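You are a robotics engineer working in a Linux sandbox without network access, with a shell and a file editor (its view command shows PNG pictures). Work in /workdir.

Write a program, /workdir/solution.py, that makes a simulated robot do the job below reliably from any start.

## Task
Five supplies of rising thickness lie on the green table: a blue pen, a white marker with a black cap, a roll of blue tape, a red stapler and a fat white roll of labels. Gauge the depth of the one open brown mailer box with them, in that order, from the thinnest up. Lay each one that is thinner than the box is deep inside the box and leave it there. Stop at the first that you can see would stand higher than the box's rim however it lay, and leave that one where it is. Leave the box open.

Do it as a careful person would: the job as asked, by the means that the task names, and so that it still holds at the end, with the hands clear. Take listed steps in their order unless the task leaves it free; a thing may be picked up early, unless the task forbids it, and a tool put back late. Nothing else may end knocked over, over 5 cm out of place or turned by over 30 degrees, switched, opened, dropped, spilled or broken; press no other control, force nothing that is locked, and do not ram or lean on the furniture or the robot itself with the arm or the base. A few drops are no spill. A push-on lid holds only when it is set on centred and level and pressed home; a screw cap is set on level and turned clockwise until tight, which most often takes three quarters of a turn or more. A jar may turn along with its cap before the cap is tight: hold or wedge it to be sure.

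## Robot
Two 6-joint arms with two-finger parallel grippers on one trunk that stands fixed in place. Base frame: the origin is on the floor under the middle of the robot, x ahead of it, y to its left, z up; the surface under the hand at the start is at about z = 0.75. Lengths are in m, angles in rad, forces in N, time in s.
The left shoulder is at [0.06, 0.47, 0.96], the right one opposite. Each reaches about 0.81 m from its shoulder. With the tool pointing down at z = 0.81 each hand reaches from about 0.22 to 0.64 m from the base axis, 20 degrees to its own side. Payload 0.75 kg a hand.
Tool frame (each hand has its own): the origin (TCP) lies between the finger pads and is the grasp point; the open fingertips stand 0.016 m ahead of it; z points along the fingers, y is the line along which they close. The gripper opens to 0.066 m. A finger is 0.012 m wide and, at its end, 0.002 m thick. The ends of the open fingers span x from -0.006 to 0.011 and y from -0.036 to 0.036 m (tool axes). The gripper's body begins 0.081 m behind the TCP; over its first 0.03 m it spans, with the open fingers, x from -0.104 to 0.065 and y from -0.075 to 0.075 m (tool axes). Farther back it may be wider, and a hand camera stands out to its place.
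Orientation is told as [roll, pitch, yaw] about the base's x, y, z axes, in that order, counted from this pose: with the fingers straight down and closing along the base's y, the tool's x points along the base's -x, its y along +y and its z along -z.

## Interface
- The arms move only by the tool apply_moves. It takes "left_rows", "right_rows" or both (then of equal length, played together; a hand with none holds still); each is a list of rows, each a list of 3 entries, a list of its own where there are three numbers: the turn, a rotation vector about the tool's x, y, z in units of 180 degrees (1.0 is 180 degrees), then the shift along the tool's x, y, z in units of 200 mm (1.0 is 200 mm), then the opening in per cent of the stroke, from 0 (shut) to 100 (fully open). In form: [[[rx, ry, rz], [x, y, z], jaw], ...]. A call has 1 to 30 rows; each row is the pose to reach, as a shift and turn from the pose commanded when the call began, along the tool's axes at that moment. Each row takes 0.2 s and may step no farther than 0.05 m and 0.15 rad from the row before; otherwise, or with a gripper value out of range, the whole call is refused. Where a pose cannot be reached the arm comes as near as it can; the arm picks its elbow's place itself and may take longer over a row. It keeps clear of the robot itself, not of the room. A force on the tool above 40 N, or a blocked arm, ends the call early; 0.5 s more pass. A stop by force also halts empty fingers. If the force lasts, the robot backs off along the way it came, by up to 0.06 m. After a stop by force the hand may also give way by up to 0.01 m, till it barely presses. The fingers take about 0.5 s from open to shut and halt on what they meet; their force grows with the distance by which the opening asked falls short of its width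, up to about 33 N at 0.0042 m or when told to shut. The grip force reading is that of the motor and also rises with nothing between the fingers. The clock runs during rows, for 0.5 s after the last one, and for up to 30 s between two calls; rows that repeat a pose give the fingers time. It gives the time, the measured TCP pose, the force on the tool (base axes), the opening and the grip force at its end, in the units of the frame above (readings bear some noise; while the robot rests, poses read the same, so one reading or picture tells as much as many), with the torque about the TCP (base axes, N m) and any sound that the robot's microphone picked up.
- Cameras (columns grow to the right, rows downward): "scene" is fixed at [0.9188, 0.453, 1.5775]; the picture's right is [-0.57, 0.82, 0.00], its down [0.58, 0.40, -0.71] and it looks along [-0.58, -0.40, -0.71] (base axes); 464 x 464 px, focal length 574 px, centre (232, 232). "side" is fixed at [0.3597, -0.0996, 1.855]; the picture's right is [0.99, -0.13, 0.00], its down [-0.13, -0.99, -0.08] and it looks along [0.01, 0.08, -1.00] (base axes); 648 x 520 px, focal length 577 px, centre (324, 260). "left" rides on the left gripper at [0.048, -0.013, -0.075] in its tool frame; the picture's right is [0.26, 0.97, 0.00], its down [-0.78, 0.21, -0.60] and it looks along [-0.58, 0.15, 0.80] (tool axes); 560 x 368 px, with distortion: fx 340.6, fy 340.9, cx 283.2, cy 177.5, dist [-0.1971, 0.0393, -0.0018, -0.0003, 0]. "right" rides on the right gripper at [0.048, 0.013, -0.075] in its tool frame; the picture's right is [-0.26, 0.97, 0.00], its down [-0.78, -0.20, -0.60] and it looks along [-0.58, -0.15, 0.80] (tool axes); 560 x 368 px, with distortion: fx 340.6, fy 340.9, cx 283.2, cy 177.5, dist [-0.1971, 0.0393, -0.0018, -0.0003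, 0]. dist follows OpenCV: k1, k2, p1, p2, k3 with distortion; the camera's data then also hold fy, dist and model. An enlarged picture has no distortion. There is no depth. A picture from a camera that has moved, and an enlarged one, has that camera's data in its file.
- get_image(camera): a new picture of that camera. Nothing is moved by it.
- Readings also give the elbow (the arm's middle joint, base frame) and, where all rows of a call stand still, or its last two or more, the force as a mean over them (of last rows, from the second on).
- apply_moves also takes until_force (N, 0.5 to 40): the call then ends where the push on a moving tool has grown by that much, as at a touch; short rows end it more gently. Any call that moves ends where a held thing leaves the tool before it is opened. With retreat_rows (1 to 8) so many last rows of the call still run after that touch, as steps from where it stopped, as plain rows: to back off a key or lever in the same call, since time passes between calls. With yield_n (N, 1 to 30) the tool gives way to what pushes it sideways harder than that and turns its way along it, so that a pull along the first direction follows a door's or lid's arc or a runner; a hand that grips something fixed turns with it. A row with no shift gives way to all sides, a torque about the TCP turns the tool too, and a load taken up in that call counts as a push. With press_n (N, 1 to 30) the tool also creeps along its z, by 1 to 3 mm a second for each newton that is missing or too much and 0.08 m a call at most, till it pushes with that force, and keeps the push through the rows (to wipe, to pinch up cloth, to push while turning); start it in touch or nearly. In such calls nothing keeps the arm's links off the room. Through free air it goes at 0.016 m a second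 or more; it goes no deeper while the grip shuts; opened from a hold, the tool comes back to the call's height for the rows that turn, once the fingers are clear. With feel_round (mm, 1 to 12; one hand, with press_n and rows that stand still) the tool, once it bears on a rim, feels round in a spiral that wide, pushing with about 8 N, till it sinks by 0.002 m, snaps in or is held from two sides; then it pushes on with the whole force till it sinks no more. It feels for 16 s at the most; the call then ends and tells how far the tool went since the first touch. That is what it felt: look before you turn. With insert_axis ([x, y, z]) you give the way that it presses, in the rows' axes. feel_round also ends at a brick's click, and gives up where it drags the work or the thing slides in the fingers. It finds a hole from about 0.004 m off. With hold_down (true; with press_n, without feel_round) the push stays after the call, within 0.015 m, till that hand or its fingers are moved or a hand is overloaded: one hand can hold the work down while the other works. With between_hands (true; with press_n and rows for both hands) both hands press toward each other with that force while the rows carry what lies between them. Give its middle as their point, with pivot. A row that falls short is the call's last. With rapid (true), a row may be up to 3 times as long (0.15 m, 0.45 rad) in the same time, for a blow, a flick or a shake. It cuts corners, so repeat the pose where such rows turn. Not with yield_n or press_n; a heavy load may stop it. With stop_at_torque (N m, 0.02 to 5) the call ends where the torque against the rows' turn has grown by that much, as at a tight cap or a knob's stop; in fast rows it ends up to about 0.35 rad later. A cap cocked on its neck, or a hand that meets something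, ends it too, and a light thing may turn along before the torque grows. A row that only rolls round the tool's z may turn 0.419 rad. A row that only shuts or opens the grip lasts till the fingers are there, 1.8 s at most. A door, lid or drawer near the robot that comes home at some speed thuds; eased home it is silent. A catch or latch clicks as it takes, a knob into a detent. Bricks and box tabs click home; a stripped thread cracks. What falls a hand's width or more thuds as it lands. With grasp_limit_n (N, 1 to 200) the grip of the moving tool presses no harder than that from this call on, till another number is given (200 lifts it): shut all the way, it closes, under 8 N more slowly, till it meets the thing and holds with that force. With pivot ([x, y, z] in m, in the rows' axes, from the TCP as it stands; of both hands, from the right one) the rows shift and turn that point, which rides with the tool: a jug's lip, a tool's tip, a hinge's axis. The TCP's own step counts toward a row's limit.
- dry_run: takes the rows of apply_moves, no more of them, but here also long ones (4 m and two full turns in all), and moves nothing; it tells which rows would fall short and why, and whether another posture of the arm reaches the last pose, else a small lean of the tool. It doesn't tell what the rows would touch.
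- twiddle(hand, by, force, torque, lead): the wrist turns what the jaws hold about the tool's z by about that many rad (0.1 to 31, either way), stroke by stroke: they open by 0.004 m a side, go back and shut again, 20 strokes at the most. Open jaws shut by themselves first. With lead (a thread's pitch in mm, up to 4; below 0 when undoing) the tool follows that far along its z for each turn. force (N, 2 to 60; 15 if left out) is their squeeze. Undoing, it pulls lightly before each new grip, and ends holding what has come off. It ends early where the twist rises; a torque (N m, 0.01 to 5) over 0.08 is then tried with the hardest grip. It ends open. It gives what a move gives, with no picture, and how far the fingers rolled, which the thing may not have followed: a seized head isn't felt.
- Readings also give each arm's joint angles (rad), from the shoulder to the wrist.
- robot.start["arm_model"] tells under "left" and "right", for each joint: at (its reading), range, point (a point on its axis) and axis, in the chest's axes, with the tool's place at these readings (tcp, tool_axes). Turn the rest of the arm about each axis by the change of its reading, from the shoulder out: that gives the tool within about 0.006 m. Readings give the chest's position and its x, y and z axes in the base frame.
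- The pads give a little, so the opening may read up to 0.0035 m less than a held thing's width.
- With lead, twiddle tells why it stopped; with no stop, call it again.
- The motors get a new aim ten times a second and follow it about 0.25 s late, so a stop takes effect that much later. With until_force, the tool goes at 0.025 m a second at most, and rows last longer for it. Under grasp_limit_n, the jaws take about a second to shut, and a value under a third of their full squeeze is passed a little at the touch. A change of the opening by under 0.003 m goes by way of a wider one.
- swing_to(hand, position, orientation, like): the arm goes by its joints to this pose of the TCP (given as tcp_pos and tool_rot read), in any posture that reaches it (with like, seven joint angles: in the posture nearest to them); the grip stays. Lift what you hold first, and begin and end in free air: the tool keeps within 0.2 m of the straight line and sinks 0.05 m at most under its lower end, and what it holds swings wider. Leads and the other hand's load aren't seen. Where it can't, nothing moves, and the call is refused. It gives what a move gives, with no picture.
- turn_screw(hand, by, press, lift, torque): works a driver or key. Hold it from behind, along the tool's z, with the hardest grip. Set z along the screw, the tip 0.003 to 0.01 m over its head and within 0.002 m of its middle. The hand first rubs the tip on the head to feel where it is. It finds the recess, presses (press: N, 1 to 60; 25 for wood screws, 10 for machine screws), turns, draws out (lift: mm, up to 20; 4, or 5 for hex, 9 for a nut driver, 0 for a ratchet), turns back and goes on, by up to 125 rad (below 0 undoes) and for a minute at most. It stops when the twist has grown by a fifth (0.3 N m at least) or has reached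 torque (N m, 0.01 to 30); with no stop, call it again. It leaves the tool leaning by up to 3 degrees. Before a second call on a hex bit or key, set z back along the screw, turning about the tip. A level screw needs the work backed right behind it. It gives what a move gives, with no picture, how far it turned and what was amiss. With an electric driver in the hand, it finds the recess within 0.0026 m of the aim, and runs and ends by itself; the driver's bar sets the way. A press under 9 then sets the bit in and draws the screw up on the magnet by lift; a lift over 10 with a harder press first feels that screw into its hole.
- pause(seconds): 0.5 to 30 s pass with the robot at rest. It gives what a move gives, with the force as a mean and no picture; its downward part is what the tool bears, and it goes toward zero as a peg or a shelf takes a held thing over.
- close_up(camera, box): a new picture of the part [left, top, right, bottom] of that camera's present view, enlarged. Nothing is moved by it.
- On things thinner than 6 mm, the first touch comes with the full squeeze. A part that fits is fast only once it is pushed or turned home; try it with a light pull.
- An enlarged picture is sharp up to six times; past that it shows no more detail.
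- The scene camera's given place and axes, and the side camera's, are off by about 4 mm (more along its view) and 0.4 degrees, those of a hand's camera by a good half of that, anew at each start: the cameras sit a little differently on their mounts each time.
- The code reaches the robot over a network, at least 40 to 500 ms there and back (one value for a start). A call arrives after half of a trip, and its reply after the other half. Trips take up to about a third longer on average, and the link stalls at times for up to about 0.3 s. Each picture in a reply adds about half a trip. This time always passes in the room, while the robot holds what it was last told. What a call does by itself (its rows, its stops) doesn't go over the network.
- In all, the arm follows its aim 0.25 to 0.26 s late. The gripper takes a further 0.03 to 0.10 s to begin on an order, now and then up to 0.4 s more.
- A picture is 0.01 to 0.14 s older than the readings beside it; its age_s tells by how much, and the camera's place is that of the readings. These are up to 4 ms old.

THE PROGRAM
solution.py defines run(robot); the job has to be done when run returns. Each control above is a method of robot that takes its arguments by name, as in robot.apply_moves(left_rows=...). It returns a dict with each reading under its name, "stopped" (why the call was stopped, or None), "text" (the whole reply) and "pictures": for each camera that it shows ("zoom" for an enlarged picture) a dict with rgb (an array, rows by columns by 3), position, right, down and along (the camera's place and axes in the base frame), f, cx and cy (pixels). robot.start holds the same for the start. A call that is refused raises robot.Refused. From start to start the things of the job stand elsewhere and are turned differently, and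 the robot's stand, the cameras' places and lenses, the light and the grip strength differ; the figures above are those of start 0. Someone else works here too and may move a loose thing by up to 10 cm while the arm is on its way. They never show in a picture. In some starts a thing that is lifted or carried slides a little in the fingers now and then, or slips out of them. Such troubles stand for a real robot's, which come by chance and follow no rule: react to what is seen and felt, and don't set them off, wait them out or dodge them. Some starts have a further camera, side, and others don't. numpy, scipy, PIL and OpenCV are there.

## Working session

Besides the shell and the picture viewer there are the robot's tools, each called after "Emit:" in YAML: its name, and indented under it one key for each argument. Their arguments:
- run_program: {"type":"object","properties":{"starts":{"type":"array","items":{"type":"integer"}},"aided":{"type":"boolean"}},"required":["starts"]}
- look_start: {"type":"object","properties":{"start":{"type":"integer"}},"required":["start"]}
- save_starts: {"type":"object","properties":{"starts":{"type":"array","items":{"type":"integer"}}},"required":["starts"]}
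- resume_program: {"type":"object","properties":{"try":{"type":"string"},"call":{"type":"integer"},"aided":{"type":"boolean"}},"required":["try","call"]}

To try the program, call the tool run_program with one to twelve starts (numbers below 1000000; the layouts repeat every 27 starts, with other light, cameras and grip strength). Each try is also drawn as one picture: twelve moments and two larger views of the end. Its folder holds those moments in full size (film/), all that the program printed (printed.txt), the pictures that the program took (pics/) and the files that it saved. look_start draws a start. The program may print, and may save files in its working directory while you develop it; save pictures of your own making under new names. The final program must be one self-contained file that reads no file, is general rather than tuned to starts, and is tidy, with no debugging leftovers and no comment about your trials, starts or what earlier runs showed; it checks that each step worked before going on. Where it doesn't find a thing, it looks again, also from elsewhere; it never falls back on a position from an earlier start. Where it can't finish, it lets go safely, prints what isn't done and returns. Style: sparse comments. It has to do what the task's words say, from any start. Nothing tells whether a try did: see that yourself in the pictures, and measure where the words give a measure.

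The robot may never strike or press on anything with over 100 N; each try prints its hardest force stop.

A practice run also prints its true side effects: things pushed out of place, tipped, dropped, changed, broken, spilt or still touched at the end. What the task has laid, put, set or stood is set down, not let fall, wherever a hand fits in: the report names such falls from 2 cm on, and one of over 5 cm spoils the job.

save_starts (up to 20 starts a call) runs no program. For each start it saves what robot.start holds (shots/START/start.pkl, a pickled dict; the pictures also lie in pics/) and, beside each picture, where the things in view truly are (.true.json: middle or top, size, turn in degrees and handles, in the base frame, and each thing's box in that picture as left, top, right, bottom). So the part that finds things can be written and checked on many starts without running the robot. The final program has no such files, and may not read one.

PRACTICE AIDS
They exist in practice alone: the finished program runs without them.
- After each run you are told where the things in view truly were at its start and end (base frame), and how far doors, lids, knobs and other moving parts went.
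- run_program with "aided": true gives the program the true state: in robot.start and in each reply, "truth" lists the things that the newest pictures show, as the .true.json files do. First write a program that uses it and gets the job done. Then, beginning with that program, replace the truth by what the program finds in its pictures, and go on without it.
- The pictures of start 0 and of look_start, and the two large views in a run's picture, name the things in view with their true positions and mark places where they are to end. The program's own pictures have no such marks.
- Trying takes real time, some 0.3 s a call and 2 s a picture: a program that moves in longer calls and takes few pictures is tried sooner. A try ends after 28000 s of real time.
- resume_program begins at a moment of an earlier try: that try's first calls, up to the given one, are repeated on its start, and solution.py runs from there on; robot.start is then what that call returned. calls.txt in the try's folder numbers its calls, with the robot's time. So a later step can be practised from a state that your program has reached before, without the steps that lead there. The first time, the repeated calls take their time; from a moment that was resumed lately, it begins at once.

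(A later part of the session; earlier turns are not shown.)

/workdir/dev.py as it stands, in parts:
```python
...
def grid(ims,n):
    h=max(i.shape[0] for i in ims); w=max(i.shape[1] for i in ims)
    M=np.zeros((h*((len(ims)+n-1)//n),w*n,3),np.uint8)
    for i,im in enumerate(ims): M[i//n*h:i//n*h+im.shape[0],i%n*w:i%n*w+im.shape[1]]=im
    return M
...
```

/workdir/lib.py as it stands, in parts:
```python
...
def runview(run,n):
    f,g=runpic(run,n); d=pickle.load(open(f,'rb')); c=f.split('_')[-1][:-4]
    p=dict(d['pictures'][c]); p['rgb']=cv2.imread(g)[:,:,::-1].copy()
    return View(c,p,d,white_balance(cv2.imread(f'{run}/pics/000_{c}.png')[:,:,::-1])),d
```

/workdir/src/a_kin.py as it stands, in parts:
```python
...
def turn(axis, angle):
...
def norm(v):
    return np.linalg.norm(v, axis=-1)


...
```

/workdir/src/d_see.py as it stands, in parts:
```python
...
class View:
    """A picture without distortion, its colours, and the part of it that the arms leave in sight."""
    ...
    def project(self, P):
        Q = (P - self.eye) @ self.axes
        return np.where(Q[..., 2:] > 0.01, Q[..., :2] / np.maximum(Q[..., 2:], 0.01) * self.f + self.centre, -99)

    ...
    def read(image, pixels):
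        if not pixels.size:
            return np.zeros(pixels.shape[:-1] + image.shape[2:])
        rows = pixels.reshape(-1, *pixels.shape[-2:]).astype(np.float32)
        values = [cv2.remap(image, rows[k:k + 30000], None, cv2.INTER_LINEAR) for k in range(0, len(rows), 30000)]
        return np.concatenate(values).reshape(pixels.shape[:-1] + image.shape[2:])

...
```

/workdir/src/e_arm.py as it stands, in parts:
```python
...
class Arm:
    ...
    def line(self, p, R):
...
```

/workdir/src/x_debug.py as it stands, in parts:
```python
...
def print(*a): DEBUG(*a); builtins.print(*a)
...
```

```bash
cd /workdir && cat src/d_see.py; cat src/x_debug.py; cat mk.sh ed.py low.sh
```

```text
# ---------------------------------------------------------------- pictures

BLUE, RED, WHITE, BLACK, GREEN, CARD, GLARE = range(7)


def ramp(x, low, high):
    return np.clip((x - low) / (high - low), 0, 1)


def white_balance(rgb):
    pixels, gain = rgb[::3, ::3].reshape(-1, 3) + 1.0, np.ones(3)
    for limit in (0.3, 0.15):
        even = pixels * gain
        grey = (np.ptp(even, axis=1) < limit * even.max(1)) & (pixels.max(1) < 245) & (pixels.min(1) > 25)
        if grey.mean() > 0.02:
            gain = np.median(pixels[grey, 1:2] / pixels[grey], 0)
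    return np.clip(gain, 0.87, 1.17)


def colours(rgb, gain):
    """How much each pixel is of each colour class, from 0 to 1."""
    r, g, b = np.moveaxis(cv2.GaussianBlur(rgb * gain.astype(np.float32), (0, 0), 0.6), -1, 0)
    top = np.maximum.reduce([r, g, b])
    warm, yellow = (r - g) / (top + 8), (np.minimum(r, g) - b) / (top + 8)
    bright = ramp(rgb.astype(np.float32), 235, 250)
    brown = np.maximum(ramp(warm, 0.04, 0.09), bright[..., 0])
    green = (1 - brown) * ramp(yellow, 0.1, 0.24)
    card = brown * ramp(warm, 0.45, 0.35) * ramp(yellow, 0.07, 0.14)
    ground = green + card
    usual = np.average(top, weights=ground + 1e-4)
    light = (cv2.blur(top * ground, (61, 61)) + 0.15 * usual) / (cv2.blur(ground, (61, 61)) + 0.15)
    grey = ramp((top - np.minimum.reduce([r, g, b])) / (top + 30), 0.3, 0.16)
    return np.float32([ramp((b - r) / (top + 8), 0.08, 0.3) * ramp((b - g) / (top + 8), 0, 0.15),
                       ramp(warm * (1 + 1.5 * bright[..., 0]), 0.14, 0.3)
                       * ramp(yellow / (1 - 0.5 * bright[..., 0]), 0.12, 0.06),
                       grey * ramp(top / np.minimum(light, 140), 0.9, 1.4),
                       ramp(yellow, 0.3, 0.14) * ramp(abs(r - b) / (top + 30), 0.34, 0.18)
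                       * ramp(top / light, 1.0, 0.7),
                       green, card, bright[..., :2].min(-1)])


class View:
    """A picture without distortion, its colours, and the part of it that the arms leave in sight."""

    def __init__(self, camera, picture, reading, gain):
        self.camera, self.rgb, self.f = camera, picture["rgb"], picture["f"]
        self.eye = np.array(picture["position"], float)
        self.axes = np.array([picture[k] for k in ("right", "down", "along")], float).T
        self.centre = np.array([picture["cx"], picture["cy"]]) - 0.5
        self.clear = np.ones(self.rgb.shape[:2], np.float32)
        if "dist" in picture:
            lens = np.array([[self.f, 0, self.centre[0]], [0, picture["fy"], self.centre[1]], [0, 0, 1]])
            wide = lens.copy()
            wide[0, 0] = wide[1, 1] = self.f = 0.92 * self.f
            self.rgb, self.clear = (cv2.undistort(image, lens, np.array(picture["dist"]), None, wide)
                                    for image in (self.rgb, self.clear))
        self.frame = self.clear.copy()
        for hand in SIDE:
            self.hide_arm(hand, reading)
        self.colour, self.maps = colours(self.rgb, gain), {}
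        gleam = np.ones([int(np.clip(0.005 * self.f / (self.eye[2] - TABLE), 3, 15)) | 1] * 2)
        self.colour[BLACK] = cv2.morphologyEx(self.colour[BLACK], cv2.MORPH_CLOSE, gleam)

    def hide_arm(self, hand, reading):
        tool = tool_spheres(hand, reading[hand + "_gripper_width"])
        centres, radii = arm_spheres(hand, joints_of(reading, hand)[None], tool)
        if hand == self.camera:
            centres, radii = placed(tool[:FINGERS], pose_of(reading, hand))[None], tool[:FINGERS, 3] - 0.005
        for centre, radius in zip(centres[0], radii + 0.005):
            depth = (centre - self.eye) @ self.axes[:, 2]
            if depth > radius + 0.005:
                cv2.circle(self.clear, self.project(centre).round().astype(int).tolist(),
                           int(self.f * radius / depth), 0, -1)

    def cover(self, P):
        """Takes the outline of these points out of sight."""
        hull = cv2.convexHull(self.project(P).round().astype(np.int32))
        for image in (self.clear, *self.colour):
            cv2.fillConvexPoly(image, hull, 0)
            cv2.polylines(image, [hull], True, 0, 3)

    def sees(self, P, box):
        return self.read(self.clear, self.project(P)) * ~box.hides(P, self.eye)

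    def project(self, P):
        Q = (P - self.eye) @ self.axes
        return np.where(Q[..., 2:] > 0.01, Q[..., :2] / np.maximum(Q[..., 2:], 0.01) * self.f + self.centre, -99)

    @staticmethod
    def read(image, pixels):
        if not pixels.size:
            return np.zeros(pixels.shape[:-1] + image.shape[2:])
        rows = pixels.reshape(-1, *pixels.shape[-2:]).astype(np.float32)
        values = [cv2.remap(image, rows[k:k + 30000], None, cv2.INTER_LINEAR) for k in range(0, len(rows), 30000)]
        return np.concatenate(values).reshape(pixels.shape[:-1] + image.shape[2:])

    def edges(self, colour, blur):
        """Strength and doubled direction of the edges in and around a colour."""
        if (colour, blur) not in self.maps:
            logs = cv2.GaussianBlur(np.log(self.rgb.astype(np.float32) + 20), (0, 0), 0.7)
            z = (((cv2.Sobel(logs, -1, 1, 0) + 1j * cv2.Sobel(logs, -1, 0, 1)) / 8) ** 2).mean(-1)
            faint = 0.045 if colour == CARD else 0.02
            z *= cv2.dilate(self.colour[colour], np.ones((5, 5))) * self.clear / (abs(z) + faint ** 2)
            self.maps[colour, blur] = cv2.GaussianBlur(np.float32(np.dstack([z.real, z.imag])), (0, 0), blur)
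        return self.maps[colour, blur]

    def support(self, edges, P, ahead):
        """How well an edge runs from each point toward the point ahead of it."""
        pixels = self.project(P)
        u, v = np.moveaxis(self.project(ahead) - pixels, -1, 0)
        found = self.read(edges, pixels)
        return (found[..., 0] * (v * v - u * u) - found[..., 1] * 2 * u * v) / (u * u + v * v + 0.05)


def climb(score, X, spread, rounds, rng, shrink=0.8):
    """Refines each row of X toward a peak of the score."""
    for k in range(rounds):
        Y = X[:, None] + rng.normal(size=(len(X), 32, X.shape[1])) * spread * shrink ** k
        Y[:, 0] = X
        best = np.argsort(-score(Y.reshape(-1, X.shape[1])).reshape(len(X), -1), 1)[:, :4]
        X = np.array([0.4, 0.3, 0.2, 0.1]) @ np.take_along_axis(Y, best[..., None], 1)
    return X, score(X)


def distinct(X, score, apart, count):
    """The best rows of x, y, yaw that differ from each other."""
    picks = []
    while len(picks) < count and np.isfinite(score.max()):
        picks.append(X[score.argmax()])
        alike = (norm(X[:, :2] - picks[-1][:2]) < apart) & (abs(wrap(X[:, 2] - picks[-1][2])) < 0.4)
        score = np.where(alike, -np.inf, score)
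    return np.array(picks)


# ---------------------------------------------------------------- finding the things

# A contour sample: centre, tangent, outward direction, half sizes and rounding of its section, colour, weight.
def rod(start, end, radius, colour, count, heights, half=(0, 0, 0), outer=(1, 1)):
    def at(x):
        return x, 0, np.interp(x, np.linspace(start, end, len(heights)), heights)

    rows = [(*at(x), 1, 0, 0, 0, s, 0, *half, radius, colour, 1)
            for x in np.linspace(start, end, 2 * count + 1)[1::2] for s in (-1, 1)]
    tall = radius + half[2]
    return rows + [(*np.add(at(x), (0, 0, tall * (1 - free))), 0, 1, 0, s, 0, 0, 0, 0, 0.7 * tall * free, 0, colour, 2)
                   for x, s, free in zip((start, end), (-1, 1), outer)]


def ring(radius, low, high, colour, count, outward=1):
    return [(radius * c, radius * s, (low + high) / 2, -s, c, 0, outward * c, outward * s, 0,
             0, 0, (high - low) / 2, 0, colour, 1)
            for c, s in ((math.cos(a), math.sin(a)) for a in np.arange(count) * 2 * math.pi / count)]


CONTOUR = {name: np.array(rows) for name, rows in {
    "pen": rod(-0.062, 0.02, 0.0048, BLUE, 8, [0.005], outer=(1, 0))
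    + rod(0.02, 0.054, 0.005, BLACK, 2, [0.005], outer=(0, 1)),
    "marker": rod(-0.058, 0.021, 0.0083, WHITE, 6, [0.009], outer=(0, 0))
    + rod(0.021, 0.0675, 0.009, BLACK, 4, [0.009], outer=(0, 1))
    + rod(-0.0675, -0.058, 0.0083, BLACK, 1, [0.009], outer=(1, 0)),
    "tape": ring(0.056, 0, 0.025, BLUE, 18) + ring(0.041, 0.025, 0.025, BLUE, 12, -1),
    "stapler": rod(-0.071, 0.069, 0.007, RED, 9, [0.046, 0.047, 0.044, 0.039, 0.033], (0, 0.009, 0.003))
    + [(x, 0, 0.004, -1, 0, 0, 0, 0, -1, 0, 0.018, 0.003, 0, BLACK, 1) for x in (-0.06, -0.04, 0, 0.04, 0.06)],
    "labels": ring(0.045, 0, 0.106, WHITE, 20) + ring(0.044, 0.106, 0.106, WHITE, 18)
    + [(0, 0, z, 0, 0, 1, s, s, 0, 0, 0, 0, 0.045, WHITE, 1) for z in (0.025, 0.055, 0.085) for s in (-1, 1)]}.items()}
# A point of one colour by which a thing is first noticed, and how wide the thing is there.
ANCHOR = {"pen": (BLUE, (-0.02, 0, 0.005), 0.01), "marker": (BLACK, (0.044, 0, 0.009), 0.018),
          "tape": (BLUE, (0.048, 0, 0.025), 0.016), "stapler": (RED, (0, 0, 0.044), 0.03),
          "labels": (WHITE, (0, 0, 0.09), 0.03)}
STAPLER_TOP = np.array([(x, y, z + h) for x, z, half in ((-0.069, 0.046, 0.012), (-0.045, 0.047, 0.016), (0, 0.044, 0.016),
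                                                         (0.067, 0.033, 0.015))
                        for y in (-half, half) for h in (-0.008, 0.008)])
SWUNG = 0.65
TRUST = {"side": 1, "scene": 0.5}
GROUND = np.stack(np.meshgrid(np.arange(0.15, 0.9, 0.004), np.arange(-0.66, 0.66, 0.004), indexing="ij"), -1)


def poses_of(X):
    return X[:, [0, 1, 3]], turn(2, X[:, 2])


def contour(name, eye, poses):
    """Points of the thing's outline and their outward directions, for each pose."""
    model, (p, R) = CONTOUR[name], poses
    rays = model[:, :3] - (eye - p)[:, None] @ R
    out = np.cross(model[:, 3:6], rays)
    out *= (np.sign((out * model[:, 6:9]).sum(-1)) / (norm(out) + 1e-9))[..., None]
    points = model[:, :3] + np.sign(out) * model[:, 9:12] + out * model[:, 12:13]
    R = np.swapaxes(R, 1, 2)
    return points @ R + p[:, None], out @ R


def match(name, view, poses, reaches, box=None):
    """Evidence for the thing at each pose (1 for all of its outline, below 0 for a clash) and its share in sight."""
    model = CONTOUR[name]
    tints, weights = model[:, 13], model[:, 14] / model[:, 14].sum()
    points, out = contour(name, view.eye, poses)
    total = 0
    for reach in reaches:
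        inner, outer = view.project(points - reach * out), view.project(points + reach * out)
        fit = np.zeros(points.shape[:2])
        for colour in np.unique(tints).astype(int):
            mine = tints == colour
            fit[:, mine] = view.read(view.colour[colour], inner[:, mine])
            if name == "labels":
                edges = view.edges(WHITE, round(0.3 * reach * view.f / (view.eye[2] - TABLE), 1))
                on, within = (view.support(edges, P, P + 0.005 * model[:, 3:6])
                              for P in (points, points - (reach + 0.005) * out))
                fit *= ramp(on - np.maximum(within, 0), 0, 0.5)
            else:
                fit[:, mine] *= 1 - view.read(view.colour[colour], outer[:, mine])
        if name not in BORE:
            sides = np.flatnonzero(model[:, 3] == 1).reshape(-1, 2)
            fit[:, sides] = 0.35 * fit[:, sides] + 0.65 * fit[:, sides].min(-1, keepdims=True)
        total = total + fit / len(reaches)
    seen = view.read(view.clear, inner) * view.read(view.clear, outer)
    if view.camera in SIDE and name != "labels":
        seen = seen * (1 - 0.8 * view.read(view.colour[GLARE], np.where((tints == WHITE)[:, None], outer, inner)))
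        seen = np.maximum(seen, total * (tints != BLACK) * (view.read(view.frame, outer) > 0.99))
    if name == "stapler":
        seen[:, tints == BLACK] *= ramp(-(out[:, tints == BLACK] * poses[1][:, None, :, 2]).sum(-1), 0.15, 0.3)
    if box:
        seen = seen * ~box.hides(points, view.eye)
    return (seen * (total - 0.3)) @ weights / 0.7, seen @ weights


def best_fits(name, view, X, count, rng, box, doubt=lambda X: 0):
    """Refines the best of these rows of x, y, yaw, z; returns them, best first, with evidence and share in sight."""
    wide = min(0.4 * ANCHOR[name][2], 0.008)
    score = np.concatenate([match(name, view, poses_of(X[k:k + 4000]), [wide])[0] for k in range(0, len(X), 4000)])
    X = distinct(X, score - doubt(X), 0.015, count)
    fine = max(0.0015, 1.3 * norm(X[0, [0, 1, 3]] - view.eye) / view.f)
    reaches = [min(fine, wide), wide]
    spread = np.array([0.004, 0.004, 0.07 * (name not in BORE), 0.003 * (view.camera in SIDE)])
    X, _ = climb(lambda Y: match(name, view, poses_of(Y), reaches)[0] - ((Y[:, 3] - TABLE) / 0.05) ** 2 - doubt(Y),
                 X, spread, 10, rng)
    score, share = match(name, view, poses_of(X), reaches, box)
    order = np.argsort(doubt(X) - score)
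    return X[order], score[order], share[order]


def sight(name, view, rng, box):
    """Likely poses of a thing anywhere in one picture."""
    colour, anchor, width = ANCHOR[name]
    step = max(int(width / 0.012), 1)
    cells = GROUND[::step, ::step]
    P = np.dstack([cells, np.full(cells.shape[:2], TABLE + anchor[2])])
    tint = view.read(view.colour[colour] * view.clear, view.project(P))
    size = int(3.5 * width / 0.004 / step) | 1
    stands_out = tint if name == "labels" else cv2.blur(tint, (2, 2)) * 0.3 + tint * 0.7 - cv2.blur(tint, (size, size))
    stands_out[(P[..., 0] > 0.72) & (box.inset(P) < 0)] = 0
    order = np.argsort(-stands_out, None)[:9000 if name == "labels" else 500]
    spots = P.reshape(-1, 3)[order[stands_out.flat[order] > 0.15]]
    if not len(spots):
        return []
    yaws = np.arange(0, 2 * math.pi, {"labels": 9, "tape": 0.25}.get(name, 0.15))
    feet = (spots[:, None] - turn(2, yaws) @ np.array(anchor)).reshape(-1, 3)
    X = np.c_[feet[:, :2], np.tile(yaws, len(spots)) * (name not in BORE), feet[:, 2]]
    X, score, _ = best_fits(name, view, X, 8, rng, box)
    return list(X[score > (0.1 if name == "labels" else 0.15)][:3])


def track(name, view, x, reach, rng, box):
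    """The thing's pose near an expected one, the evidence for it, and the share of it that is in sight."""
    across, along = (np.linspace(-reach, reach, 2 * round(reach / step) + 1) for step in (0.003, 0.007))
    yaws = [0] if name in BORE else np.arange(-4, 5) * 2.5 * reach
    a, b, yaw = (grid.ravel() for grid in np.meshgrid(along, across, yaws))
    X = x + np.c_[np.c_[a, b] @ turn(2, -x[2])[:2, :2], yaw, 0 * a]
    fits = best_fits(name, view, X, 3, rng, box, lambda Y: 0.08 * (norm(Y[:, :2] - x[:2]) / reach) ** 2)
    return [part[0] for part in fits]


def in_hand(name, view, tool, held, rng, settled):
    """A held thing's pose in the tool frame: how it was gripped or, once that is settled, how it has swung since."""
    def moved(X):
        R = turn(1, X[..., 3]) @ turn(2, X[..., 4])
        return compose((PINCH + X[..., :3], R), (held[0] - PINCH, held[1]))

    def score(X):
        return match(name, view, compose(tool, moved(X)), reaches)[0] - ((X / leeway) ** 2).sum(1)

    reaches = [0.0012, min(0.4 * ANCHOR[name][2], 0.008)]
    leeway = np.array([0.05, 0.006, 0.03, 8, 0.15] if settled else [0.1, 0.025, 0.025, 0.3, 0.4])
    spread = np.array([0.004, 0.0005, 0.002, 0.08, 0.01] if settled else [0.005, 0.0025, 0.002, 0.01, 0.03])
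    X = np.outer(np.arange(-7, 8), [0, 0, 0, 0.25, 0] if settled else [0.007, 0, 0, 0, 0])
    X, value = climb(score, X, spread, 12, rng)
    x = X[np.argmax(value + 0.06 * (abs(X[:, 3]) < SWUNG))]
    DEBUG("   in hand", np.round(x * (1000, 1000, 1000, 1, 1), 2), np.round(value, 2))
    return moved(x), x[0], x[3], value.max()


def swing_of(name, view, tool, held, rng):
    """How far a held thing has swung in the fingers; 0 where that is unclear or too little to matter."""
    if name != "stapler":
        *_, swing, score = in_hand(name, view, tool, held, rng, True)
        return swing * (score > 0.15 and abs(swing) > SWUNG)
    # The stapler may be seen end-on and fill the picture, so its red area is compared instead of its outline.
    grid = np.meshgrid(np.arange(-2, 3) * 0.01, [-0.008, 0, 0.008], np.arange(-18, 19) * 0.1)
    slide, sag, swing = map(np.ravel, grid)
    poses = compose(tool, swung(held, swing, np.c_[slide, 0 * slide, sag]))
    red, shares = view.colour[RED][::4, ::4], []
    for P in placed(STAPLER_TOP, poses):
        pixels = view.project(P[(P - view.eye) @ view.axes[:, 2] > 0.011]) / 4
        top = cv2.fillConvexPoly(np.zeros_like(red), cv2.convexHull(pixels.round().astype(np.int32)), 1)
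        top *= view.frame[::4, ::4]
        shares.append((top * red).sum() / (np.maximum(top, red).sum() + 1))
    score = shares - (slide / 0.08) ** 2 - (sag / 0.05) ** 2 - 0.06 * np.minimum(abs(swing), 1)
    k = score.argmax()
    steeper = math.acos(poses[1][k, 2, 2]) - math.acos(min(tool[1][2] @ held[1][:, 2], 1))
    DEBUG("   in hand", round(swing[k], 2), "steep", round(steeper, 2), round(score[k], 2))
    return swing[k] * (score[k] > 0.48 and steeper > 0.33)


def identify(name, views, rng, box, belief):
    """The pose on which the pictures agree best, and the evidence for it, to which belief(pose) adds."""
    options, flips = [(None, 0)], (0, math.pi) if name == "stapler" else (0,)
    for guess in [x + (0, 0, flip, 0) for view in views for x in sight(name, view, rng, box) for flip in flips]:
        X, scores, _ = map(np.array, zip(*(track(name, view, guess, 0.018, rng, box) for view in views)))
        x = np.average(X, 0, np.maximum(scores, 0.01) ** 2 * [TRUST.get(view.camera, 0.1) for view in views])
        options.append((x, scores.max() + 0.6 * (np.maximum(scores, -0.25).sum() - scores.max()) + belief(x)))
    return max(options, key=lambda option: option[1])


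def outline(name, x):
    length, width, height = SIZE[name]
    flat = [(a * length / 2, b * width / 2) for a in (-1, 1) for b in (-1, 1)]
    if name in BORE:
        flat = turn(2, np.arange(16) * math.pi / 8)[:, :2, 0] * length / 2
    return placed(np.array([(a, b, z) for a, b in flat for z in (0, height)]), flat_pose(*x))


def signed_distance(mask):
    if not mask.any():
        return np.ones(mask.shape)
    return (ndimage.distance_transform_edt(~mask) - ndimage.distance_transform_edt(mask)) * World.CELL


def map_table(world, views):
    """Notes where the table is bare and where other goods lie on it."""
    seen, green = np.zeros((2, *World.SHAPE), bool)
    for view in views:
        for part in world.box.parts():
            view.cover(part)
        pixels = view.project(World.CELLS)
        here = view.read(view.clear, pixels) > 0.99
        seen |= here
        green |= here & (cv2.blur(view.read(view.colour[GREEN], pixels), (3, 3)) > 0.55)
    green = ndimage.binary_opening(green, iterations=2)
    past_edge = np.maximum.accumulate(ndimage.maximum_filter1d(green, 41, 1), 0)
    goods = ndimage.binary_opening(seen & ~green & past_edge, iterations=5)
    near_things = np.zeros(World.SHAPE, bool)
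    for name, pose in world.things.items():
        near_things |= thing_distance(name, local(World.CELLS, pose)) < 0.03
    world.clutter = signed_distance(goods & ~near_things)
    table = ndimage.binary_closing(green | near_things & past_edge, iterations=3)
    world.bare = -signed_distance(table)


# ---------------------------------------------------------------- finding the box

def along_lines(lines):
    """Points every few centimetres on the lines, and the lines' directions there."""
    rows = []
    for a, b in np.array(lines):
        count = round(norm(b - a) / 0.04)
        rows += [(a + t * (b - a), (b - a) / norm(b - a)) for t in (np.arange(count) + 0.5) / count]
    return np.array(rows)


BODY_EDGES = along_lines(
    [((s * x, -y, z), (s * x, y, z)) for s in (-1, 1)
     for x, y, z in ((0.176, 0.15, RIM), (0.162, 0.14, RIM), (0.162, 0.14, FLOOR), (0.176, 0.15, TABLE))]
    + [((-0.162, y, z), (0.162, y, z)) for y, z in ((-0.146, RIM), (-0.1405, RIM), (-0.1405, FLOOR), (-0.146, TABLE),
                                                    (0.1405, FLOOR), (0.151, TABLE), (0.143, RIM))])
LID_EDGES = along_lines(
    [((-0.18, 0.38, 0), (0.18, 0.38, 0))]
    + [line for s in (-1, 1) for line in (((s * 0.17, 0, 0), (s * 0.17, 0.3, 0)),
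                                          ((s * 0.168, 0.03, 0.066), (s * 0.168, 0.26, 0.066)),
                                          ((s * 0.18, 0.305, 0), (s * 0.18, 0.375, 0)))])
BODY_FACES = np.array([(x, y, z) for x in (-0.145, 0, 0.145) for y in (-0.125, 0, 0.125) for z in (FLOOR, RIM)])
LID_FACES = np.array([(x, y, 0) for x in (-0.15, -0.05, 0.05, 0.15) for y in (0.08, 0.17, 0.26, 0.36)])


def box_points(X, body, lid):
    """Model points in the base frame, for rows of x, y, yaw, lid angle and extra height of the rim."""
    rise = X[:, 4, None, None] * UP
    points = np.concatenate([body + rise * (body[:, 2:] > RIM - 0.01),
                             lid @ np.swapaxes(lid_axes(X[:, 3]), 1, 2) + HINGE + rise], 1)
    return points @ turn(2, -X[:, 2]) + X[:, None, [0, 1, 1]] * (1, 1, 0)


def box_match(view, edges, X, use=slice(None)):
    """Edge support, summed over the chosen model points, and how much of the box's faces is not cardboard."""
    support = view.support(edges, *(box_points(X, *(e[:, 0] + t * e[:, 1] for e in (BODY_EDGES, LID_EDGES)))[:, use]
                                    for t in (0, 0.005)))
    other = view.read((1 - view.colour[CARD]) * view.clear, view.project(box_points(X, BODY_FACES, LID_FACES)))
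    return support.sum(1) / 100 - 0.6 * other.mean(1)


def box_in_sight(view, x):
    return ~Box(*x[:4]).hides(box_points(x[None, :5], BODY_EDGES[:, 0], LID_EDGES[:, 0])[0], view.eye)


def fit_box(view, X, rng):
    """Refines guesses of the box in one picture; returns them with their scores."""
    rough, sharp = view.edges(CARD, 2.5), view.edges(CARD, 0.6)
    fitted = []
    for x in X:
        for edges, spread in ((rough, (0.008, 0.008, 0.04, 0, 0)), (sharp, (0.003, 0.003, 0.012, 0.012, 0))):
            use = box_in_sight(view, x)
            (x,), (score,) = climb(lambda Y: box_match(view, edges, Y, use), x[None], np.array(spread), 10, rng)
        fitted.append((*x, score))
    return np.array(fitted)


def guess_box(views, rng):
    def scorer(blur, gain, use):
        edges = [view.edges(CARD, blur) * gain for view in views]
        return lambda X: sum(box_match(view, e, X, use) for view, e in zip(views, edges))

    grid = np.meshgrid(np.arange(0.4, 0.85, 0.016), np.arange(-0.3, 0.3, 0.016), np.arange(64) * math.pi / 32,
                       [OPEN_LID], [0])
    X = np.stack(grid, -1).reshape(-1, 5)
    X = distinct(X, np.concatenate(list(map(scorer(3.5, 3, slice(0, None, 3)), np.array_split(X, 30)))), 0.025, 80)
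    X, score = climb(scorer(1.5, 1, slice(None)), X, np.array([0.01, 0.01, 0.05, 0, 0]), 8, rng)
    return distinct(X, score, 0.012, 12)


def locate_box(views, rng, known=None):
    """The box's place, lid angle and depth as all pictures together show them, and the score of that."""
    fixed = [view for view in views if view.camera not in SIDE]
    if known is None:
        X = guess_box(fixed, rng)
    else:
        X = np.array([[*known.state, 0], [*known.state[:3], OPEN_LID if known.flat else FLAT_LID, 0]])
    for jitter in (0.008, 0):
        fits = np.array([fit_box(view, X, rng) for view in views])
        scores = fits[..., 5] - (norm(fits[..., :2] - np.median(fits[:len(fixed), :, :2], 0)) / 0.1) ** 2
        # A standing lid can hide the place of a flat one, so a flat one has to fit clearly better.
        scores -= 0.08 * (X[:, 3] > TOPPLED)
        best = np.average(scores, 0, [1 if view in fixed else 0.5 for view in views]).argmax()
        fits = fits[:len(fixed), best]
        weights = np.maximum(fits[:, 5], 0.01) ** 2 * [TRUST[view.camera] for view in fixed]
        x = np.average(fits[:, :5], 0, weights)
        X = np.vstack([fits[:, :5], x + rng.normal(size=(7, 5)) * jitter * (1, 1, 2, 1, 0)])
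        views = fixed
    depths = [climb(lambda Y: box_match(view, view.edges(CARD, 0.6), Y, box_in_sight(view, fit)) - (Y[:, 4] / 0.03) ** 2,
                    fit[None, :5], np.array([0.001, 0.001, 0.003, 0.003, 0.003]), 10, rng)[0][0, 4]
              for view, fit in zip(fixed, fits)]
    x[3] += 0.6 * (OPEN_LID - x[3]) * (abs(x[3] - OPEN_LID) < 0.06)
    return Box(*x[:4]), RIM - FLOOR + np.average(depths, 0, weights), fits[:, 5].max()


import pickle, time, traceback
TRUE = {}
T0 = time.process_time()
NAMES = {'pen': 'pen', 'marker': 'marker pen', 'tape': 'masking tape', 'stapler': 'stapler', 'labels': 'label roll'}
import builtins
def DEBUG(*a):
    with open('log.txt', 'a') as f: builtins.print(*a, file=f)
def print(*a): DEBUG(*a); builtins.print(*a)
def CHECK(name, x):
    if x is None or not TRUE: return ''
    if name == 'box':
        t = TRUE.get('top')
        if not t: return ''
        return f"| err {np.round((x[:2]-t['top'][:2])*1000)} {math.degrees(wrap(x[2]-math.radians(t['yaw']))):.1f} lid {TRUE.get('mailer box lid',{}).get('now')}"
    t = TRUE.get(NAMES[name])
    if not t: return '| no truth'
    return f"| err {np.round((x[:2]-t['centre'][:2])*1000)} {0 if name in BORE else math.degrees(wrap(x[2]-math.radians(t['yaw']))):.0f} tilt {t.get('tilt')} z {t.get('foot_top_z')}"
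class Spy:
    def __init__(self, robot):
        self.r, self.Refused, self.n = robot, robot.Refused, 0
        self.start = robot.start
        if NO_SIDE: self.start = {**robot.start, 'pictures': {c: p for c, p in robot.start['pictures'].items() if c != 'side'}}
        self.note(robot.start, 'start')
    def note(self, reply, tag):
        for t in reply.get('truth') or []:
            if t['name'] != 'mailer box lid' or (t['now'] > 50 and t['centre'][0] < 0.95 and abs(t['centre'][1]) < 0.45): TRUE['top' if t['name'] == 'mailer box' and 'top' in t else t['name']] = t
        if tag:
            light = {k: v for k, v in {**(JOB[0].world.reading if JOB else {}), **reply}.items() if k != 'pictures'}
            light['pictures'] = {c: {k: v for k, v in p.items() if k != 'rgb'} for c, p in reply['pictures'].items()}
            light['all'] = dict(TRUE)
            if JOB: light['things'], light['box'] = dict(JOB[0].world.things), JOB[0].world.box and JOB[0].world.box.state
            pickle.dump(light, open(f'r{self.n:03d}_{tag}.pkl', 'wb'))
    def __getattr__(self, name):
        def call(**k):
            self.n += 1
            reply = getattr(self.r, name)(**k)
            self.note(reply, k.get('camera'))
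            if name != 'get_image':
                for l in reply['text'].split('\n'):
                    if not l.startswith(('left_', 'right_', 't:', 'chest', 'stops so', 'truth')) and 'joints allow' not in l: DEBUG('   TEXT', self.n, l[:300])
            if name == 'get_image': DEBUG(f"      [{self.n} {k['camera']} t={JOB[0].world.reading['t']:.0f} cpu={time.process_time()-T0:.0f}]")
            return reply
        return call
JOB = []
_init = Job.__init__
def init(self, robot): _init(self, robot); JOB.append(self)
Job.__init__ = init
_run = run
def run(robot):
    np.set_printoptions(suppress=True, linewidth=200)
    _run(Spy(robot))
NO_SIDE = False
cat src/a_kin.py src/b_world.py src/c_plan.py src/d_see.py src/e_arm.py src/f_job.py > all.tmp
if [ "$1" = final ]; then grep -v -E '^\s*DEBUG\(' all.tmp > solution.py; else cat all.tmp src/x_debug.py > solution.py; fi
rm all.tmp; python -c "import solution"
def sub(f,a,b):
    s=open(f).read(); assert s.count(a)==1,(f,a,s.count(a)); open(f,'w').write(s.replace(a,b))
def between(f,a,b,new):
    s=open(f).read(); i=s.index(a); j=s.index(b,i); open(f,'w').write(s[:i]+new+s[j:])
K,W,P,S,A,J,X=['/workdir/src/'+n+'.py' for n in ('a_kin','b_world','c_plan','d_see','e_arm','f_job','x_debug')]
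sh show.sh $1 | grep -v -E "spot|in hand|^ +\[|^STOP|^stopped|relaxed" | awk '/^   plan /{p=$0;next} /lower/{z=$0; sub(/\].*/,"",z); n=split(z,a," "); l=l" "$2":"a[n]"/"$NF;next} {if(p!="")print p; p=""; if(l!="")print "   lower" l; l=""; print}' | tr -d ']' | cut -c1-165
```

```bash
cd /workdir && ls runs | tail -15; ls runs/039_start151 | head -20; for r in 039_start151 042_start162; do ls runs/$r | grep -v pkl; done; cat runs/039_start151/printed.txt | tail; cat show.sh; cat lib.py v_pics.py
```

```text
041_start179
041_start187
041_start188
042_start162
042_start163
042_start164
042_start166
042_start167
042_start168
042_start170
042_start172
042_start174
042_start175
042_start176
042_start177
calls.txt
film
film.png
log.txt
pics
printed.txt
r000_start.pkl
r005_side.pkl
r006_scene.pkl
r008_left.pkl
r010_left.pkl
r012_left.pkl
r024_left.pkl
r028_side.pkl
r029_scene.pkl
r030_left.pkl
r036_left.pkl
r040_left.pkl
r043_side.pkl
r044_scene.pkl
calls.txt
film
film.png
log.txt
pics
printed.txt
solution.py
calls.txt
film
film.png
log.txt
pics
printed.txt
solution.py
The box is 79 mm deep: it takes the pen, marker, tape, stapler.
Trying again: the right arm halted (stopped in row 16 (right hand): the held thing left the tool; the commanded pose is now the measured one).
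Trying again: not found: stapler.
Not done: not in the box: stapler
grep -v -E "^(left_|right_|chest|t:|stops|.*joints allow)" $1/log.txt | cut -c1-190
from dev import *
import time
exec(''.join(open(f'/workdir/src/{n}.py').read() for n in ('a_kin','b_world','c_plan','d_see','e_arm','f_job')))
VERBOSE=[True]
def DEBUG(*a):
    if VERBOSE[0]: print(*a,flush=True)
def CHECK(*a): return ''
np.set_printoptions(precision=3,suppress=True,linewidth=200)
NAMES={'pen':'pen','marker':'marker pen','tape':'masking tape','stapler':'stapler','labels':'label roll'}
def views(s):
    d=start(s); return {c:View(c,p,d,white_balance(p['rgb'])) for c,p in d['pictures'].items()}
def truebox(s):
    T=truth(s);t=T['mailer box_top']; return Box(*t['top'][:2],math.radians(t['yaw']),math.radians(T.get('mailer box lid',{'now':112.2})['now']))
def drawfit(name,v,x,size=330,label='',cls=True):
    P,out=contour(name,v.eye,poses_of(x[None])); uv=v.project(P[0]); c=(uv.min(0)+uv.max(0))/2; h=max(np.ptp(uv,axis=0).max()*.7,25); k=size/2/h
    M=np.array([[k,0,size/2-k*c[0]],[0,k,size/2-k*c[1]]]); w=lambda im:cv2.warpAffine(im,M,(size,size),flags=cv2.INTER_LINEAR)
    pal=np.array([(255,60,0),(0,0,255),(255,255,255),(200,0,200),(0,110,0),(0,90,130)],float)
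    a=w((v.rgb[:,:,::-1]*(.6+.4*v.clear[...,None])).astype(np.uint8)); b=w(np.einsum('khw,kc->hwc',v.colour[:6],pal).clip(0,255).astype(np.uint8))
    for im in(a,b):
        for p in uv: cv2.circle(im,tuple(((p-c)*k+size/2).round().astype(int).tolist()),2,(0,255,255),-1)
    cv2.putText(a,label,(4,14),0,.5,(255,255,0),1)
    return [a,b] if cls else [a]
_truth=truth; _pool={}
def truth(s):
    if not _pool:
        for k in starts(): _pool.setdefault(k%27,{}).update(_truth(k))
    return {**_pool[s%27],**_truth(s)}
def drawbox(v,x,k=2,c=(255,0,0),im=None):
    if im is None: im=cv2.resize(v.rgb[:,:,::-1],None,fx=k,fy=k,interpolation=cv2.INTER_CUBIC)
    x=np.r_[x,0][:5]; P=box_points(x[None],BODY_EDGES[:,0],LID_EDGES[:,0])[0]; P=P[~Box(*x[:4]).hides(P,v.eye)]
    for p in v.project(P): cv2.circle(im,tuple(((p+.5)*k).round().astype(int).tolist()),2,c,-1)
    return im
def runpic(run,n):
    F=sorted(glob.glob(f'{run}/r*.pkl'))[1:]; P=[f for f in sorted(glob.glob(f'{run}/pics/*.png')) if '/000_' not in f]
    k=[int(os.path.basename(f)[1:4]) for f in F].index(n); assert F[k].split('_')[-1][:-4]==P[k].split('_')[-1][:-4]
    return F[k],P[k]
def runview(run,n):
    f,g=runpic(run,n); d=pickle.load(open(f,'rb')); c=f.split('_')[-1][:-4]
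    p=dict(d['pictures'][c]); p['rgb']=cv2.imread(g)[:,:,::-1].copy()
    return View(c,p,d,white_balance(cv2.imread(f'{run}/pics/000_{c}.png')[:,:,::-1])),d
from lib import *
ims=[]
for a in sys.argv[1:]:
    run,n=a.split(':'); f,g=runpic('runs/'+run,int(n)); im=cv2.imread(g); im=cv2.resize(im,(460,int(460*im.shape[0]/im.shape[1])),interpolation=cv2.INTER_AREA); cv2.putText(im,a,(4,14),0,.5,(255,0,255),1); ims.append(im)
cv2.imwrite('v/c2.png',grid(ims,3))
```

```bash
cd /workdir && python - <<'E'
import pickle,glob,pprint
for r in ('039_start151','042_start162'):
    f=sorted(glob.glob(f'runs/{r}/r*.pkl'))[-1]
    d=pickle.load(open(f,'rb'))
    print(f); pprint.pprint(d['all']['stapler']); print(list(d['all']))
E
cat t_slips.py; python t_slips.py 036 037 038 039 040 041 042 2>&1 | tail -40
```

```text
runs/039_start151/r270_left.pkl
{'centre': [0.577, 0.003, 0.786],
 'foot_top_z': [0.753, 0.819],
 'name': 'stapler',
 'size': [0.15, 0.038, 0.032],
 'tilt': 118,
 'yaw': -159.0}
['pen', 'top', 'marker pen', 'masking tape', 'stapler', 'dust flap', 'mailer box lid', 'stapler arm', 'label roll', 'front flap', 'mailer box', 'bagged grey top', 'bagged navy top', 'bagged light blue top', 'bagged black top', 'bagged rainbow top', 'bagged checked shirt', 'ribbon', 'houndstooth skirt', 'shirt on a hanger', 'bagged yellow top', 'dress on a hanger', 'bagged orange sweatshirt']
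runs/042_start162/r342_right.pkl
{'centre': [0.567, -0.195, 0.769],
 'foot_top_z': [0.749, 0.788],
 'name': 'stapler',
 'size': [0.15, 0.038, 0.032],
 'tilt': 91,
 'yaw': 12.0}
['pen', 'top', 'marker pen', 'masking tape', 'stapler', 'dust flap', 'mailer box lid', 'front flap', 'stapler arm', 'label roll', 'mailer box', 'bagged navy top', 'bagged black top', 'bagged grey top', 'bagged light blue top', 'bagged orange sweatshirt', 'bagged checked shirt', 'bagged rainbow top', 'bagged yellow top']
import glob,re,sys
tot=0;n=0
for d in sorted(sum([glob.glob(f'runs/{a}*/log.txt') for a in sys.argv[1:]],[])):
    name=None;t=0;t0=None;plan='';L=open(d).read().split('\n');out=[];car=0
    for i,l in enumerate(L):
        if l.startswith('====='): name=l.split()[1]
        m=re.search(r'(plan|relay) %s \[(.*)\]'%name,l)
        if m: plan=m[2].split()
        m=re.search(r' t=(\d+)',l)
        if m: t=int(m[1])
        if l.startswith('  lay at') and t0 is None: t0=t
        if l.startswith('  before release') and t0: car+=t-t0; t0=None
        if ('TEXT' in l and 'left the tool' in l) or 'slipped out' in l:
            blk='\n'.join(L[i:i+22]); h='left' if 'left hand' in l else 'right'
            ts=re.search(r'STOP t: (\S+)',blk); p=re.search(h+r'_tcp_pos: (.*)',blk)
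            out.append(f'   {name} lv {plan[3]} along {plan[4]} after {float(ts[1])-t0 if ts and t0 else -1:.0f}s at {p[1] if p else ""}'); t0=None
    tot+=car
    if out: print(d[5:-8],'carried',car); print('\n'.join(out))
    n+=1
print(n,tot)
039_start124 carried 187
   pen lv 0. along 0.014 after 7s at [0.6171, 0.1945, 0.9559]
   pen lv 0. along -0.03 after 7s at [0.6586, 0.2046, 0.9493]
039_start151 carried 87
   stapler lv -0.377 along 0.009 after 30s at [0.4975, -0.1811, 1.3074]
040_start155 carried 283
   marker lv 0. along 0.014 after -1s at 
040_start158 carried 165
   pen lv 0. along 0.015 after 11s at [0.3444, 0.0213, 0.8552]
042_start162 carried 154
   stapler lv 0.273 along 0.03 after 10s at [0.5004, -0.2273, 0.9538]
042_start166 carried 122
   marker lv 0. along 0.01 after 21s at [0.6147, 0.141, 0.879]
41 7996
```

```bash
cd /workdir && python - <<'E'
from lib import *
import pprint
d=pickle.load(open('runs/042_start162/r342_right.pkl','rb')); pprint.pprint(d['all']['stapler arm'])
d=pickle.load(open('runs/042_start162/r000_start.pkl','rb')); pprint.pprint(d['all'].get('stapler arm'));pprint.pprint(d['all'].get('stapler'))
ims=[]
for f in sorted(glob.glob('runs/042_start162/r*.pkl'))[1:]:
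    n=int(os.path.basename(f)[1:4])
    if n<205: continue
    v,d=runview('runs/042_start162',n)
    c=v.project(np.array([[0.567,-0.195,0.769]]))[0]; 
    if 20<c[0]<v.rgb.shape[1]-20 and 20<c[1]<v.rgb.shape[0]-20:
        h=0.11*v.f/np.linalg.norm(v.eye-[0.567,-0.195,0.769]); k=190/h
        im=cv2.warpAffine(v.rgb[:,:,::-1].copy(),np.array([[k,0,190-k*c[0]],[0,k,190-k*c[1]]]),(380,380),flags=cv2.INTER_CUBIC)
        cv2.putText(im,f'{n} {v.camera}',(4,14),0,.5,(255,0,255),1); ims.append(im)
print(len(ims)); cv2.imwrite('v/c2.png',grid(ims[:12],4))
E
```

```text
{'axis': [-0.01, 0.02, -1.0],
 'centre': [0.574, -0.219, 0.768],
 'handles': [[0.536, -0.242, 0.768]],
 'moves': 'turns',
 'name': 'stapler arm',
 'now': -0.0,
 'pivot': [0.626, -0.191, 0.769],
 'shut_open': [0.0, 9.0]}
{'axis': [-0.38, -0.92, 0.0],
 'centre': [0.279, -0.339, 0.791],
 'handles': [[0.241, -0.323, 0.806]],
 'moves': 'turns',
 'name': 'stapler arm',
 'now': -0.0,
 'pivot': [0.332, -0.361, 0.774],
 'shut_open': [0.0, 9.0]}
{'centre': [0.278, -0.338, 0.766],
 'foot_top_z': [0.75, 0.782],
 'name': 'stapler',
 'size': [0.15, 0.038, 0.032],
 'tilt': 0,
 'yaw': -23.0}
15
```

View /workdir/v/c2.png

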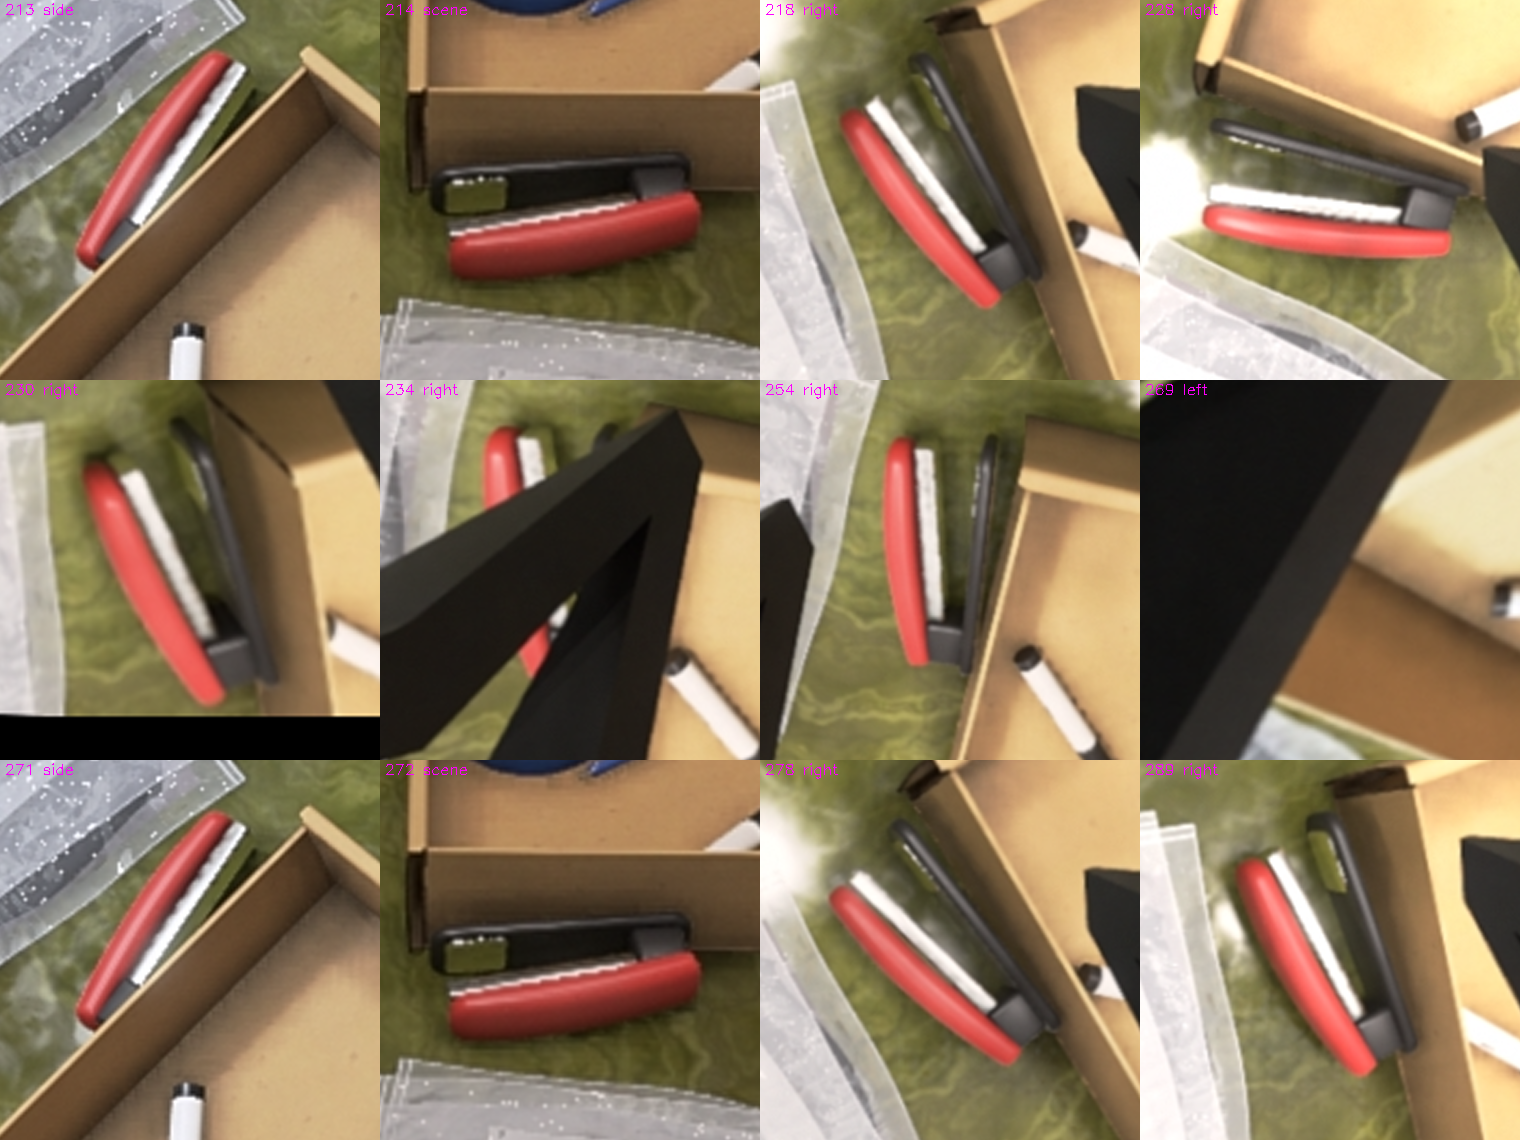

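```bash
cd /workdir && cp -r src src_042 && python - <<'E'
from lib import *
ims=[]
for n in (218,228,254,289):
    v,d=runview('runs/042_start162',n)
    a,b=np.meshgrid(np.arange(-0.1,0.1,0.00025),np.arange(0.04,-0.08,-0.00025))
    P=np.array([0.567,-0.195,0.782])+np.stack([a,b,0*a],-1)@turn(2,math.radians(12)).T
    im=View.read(v.rgb[:,:,::-1].copy(),v.project(P)).astype(np.uint8).copy()
    for k in range(0,800,40): cv2.line(im,(k,0),(k,480),(255,255,0) if k==400 else (120,120,120),1)
    for k in range(0,480,40): cv2.line(im,(0,k),(800,k),(255,255,0) if k==160 else (120,120,120),1)
    ims.append(im); print(n,v.eye)
cv2.imwrite('v/c2.png',grid(ims,2))
E
```

```text
218 [ 0.47  -0.292  1.116]
228 [ 0.509 -0.245  1.118]
254 [ 0.38  -0.213  1.107]
289 [ 0.478 -0.362  1.108]
```

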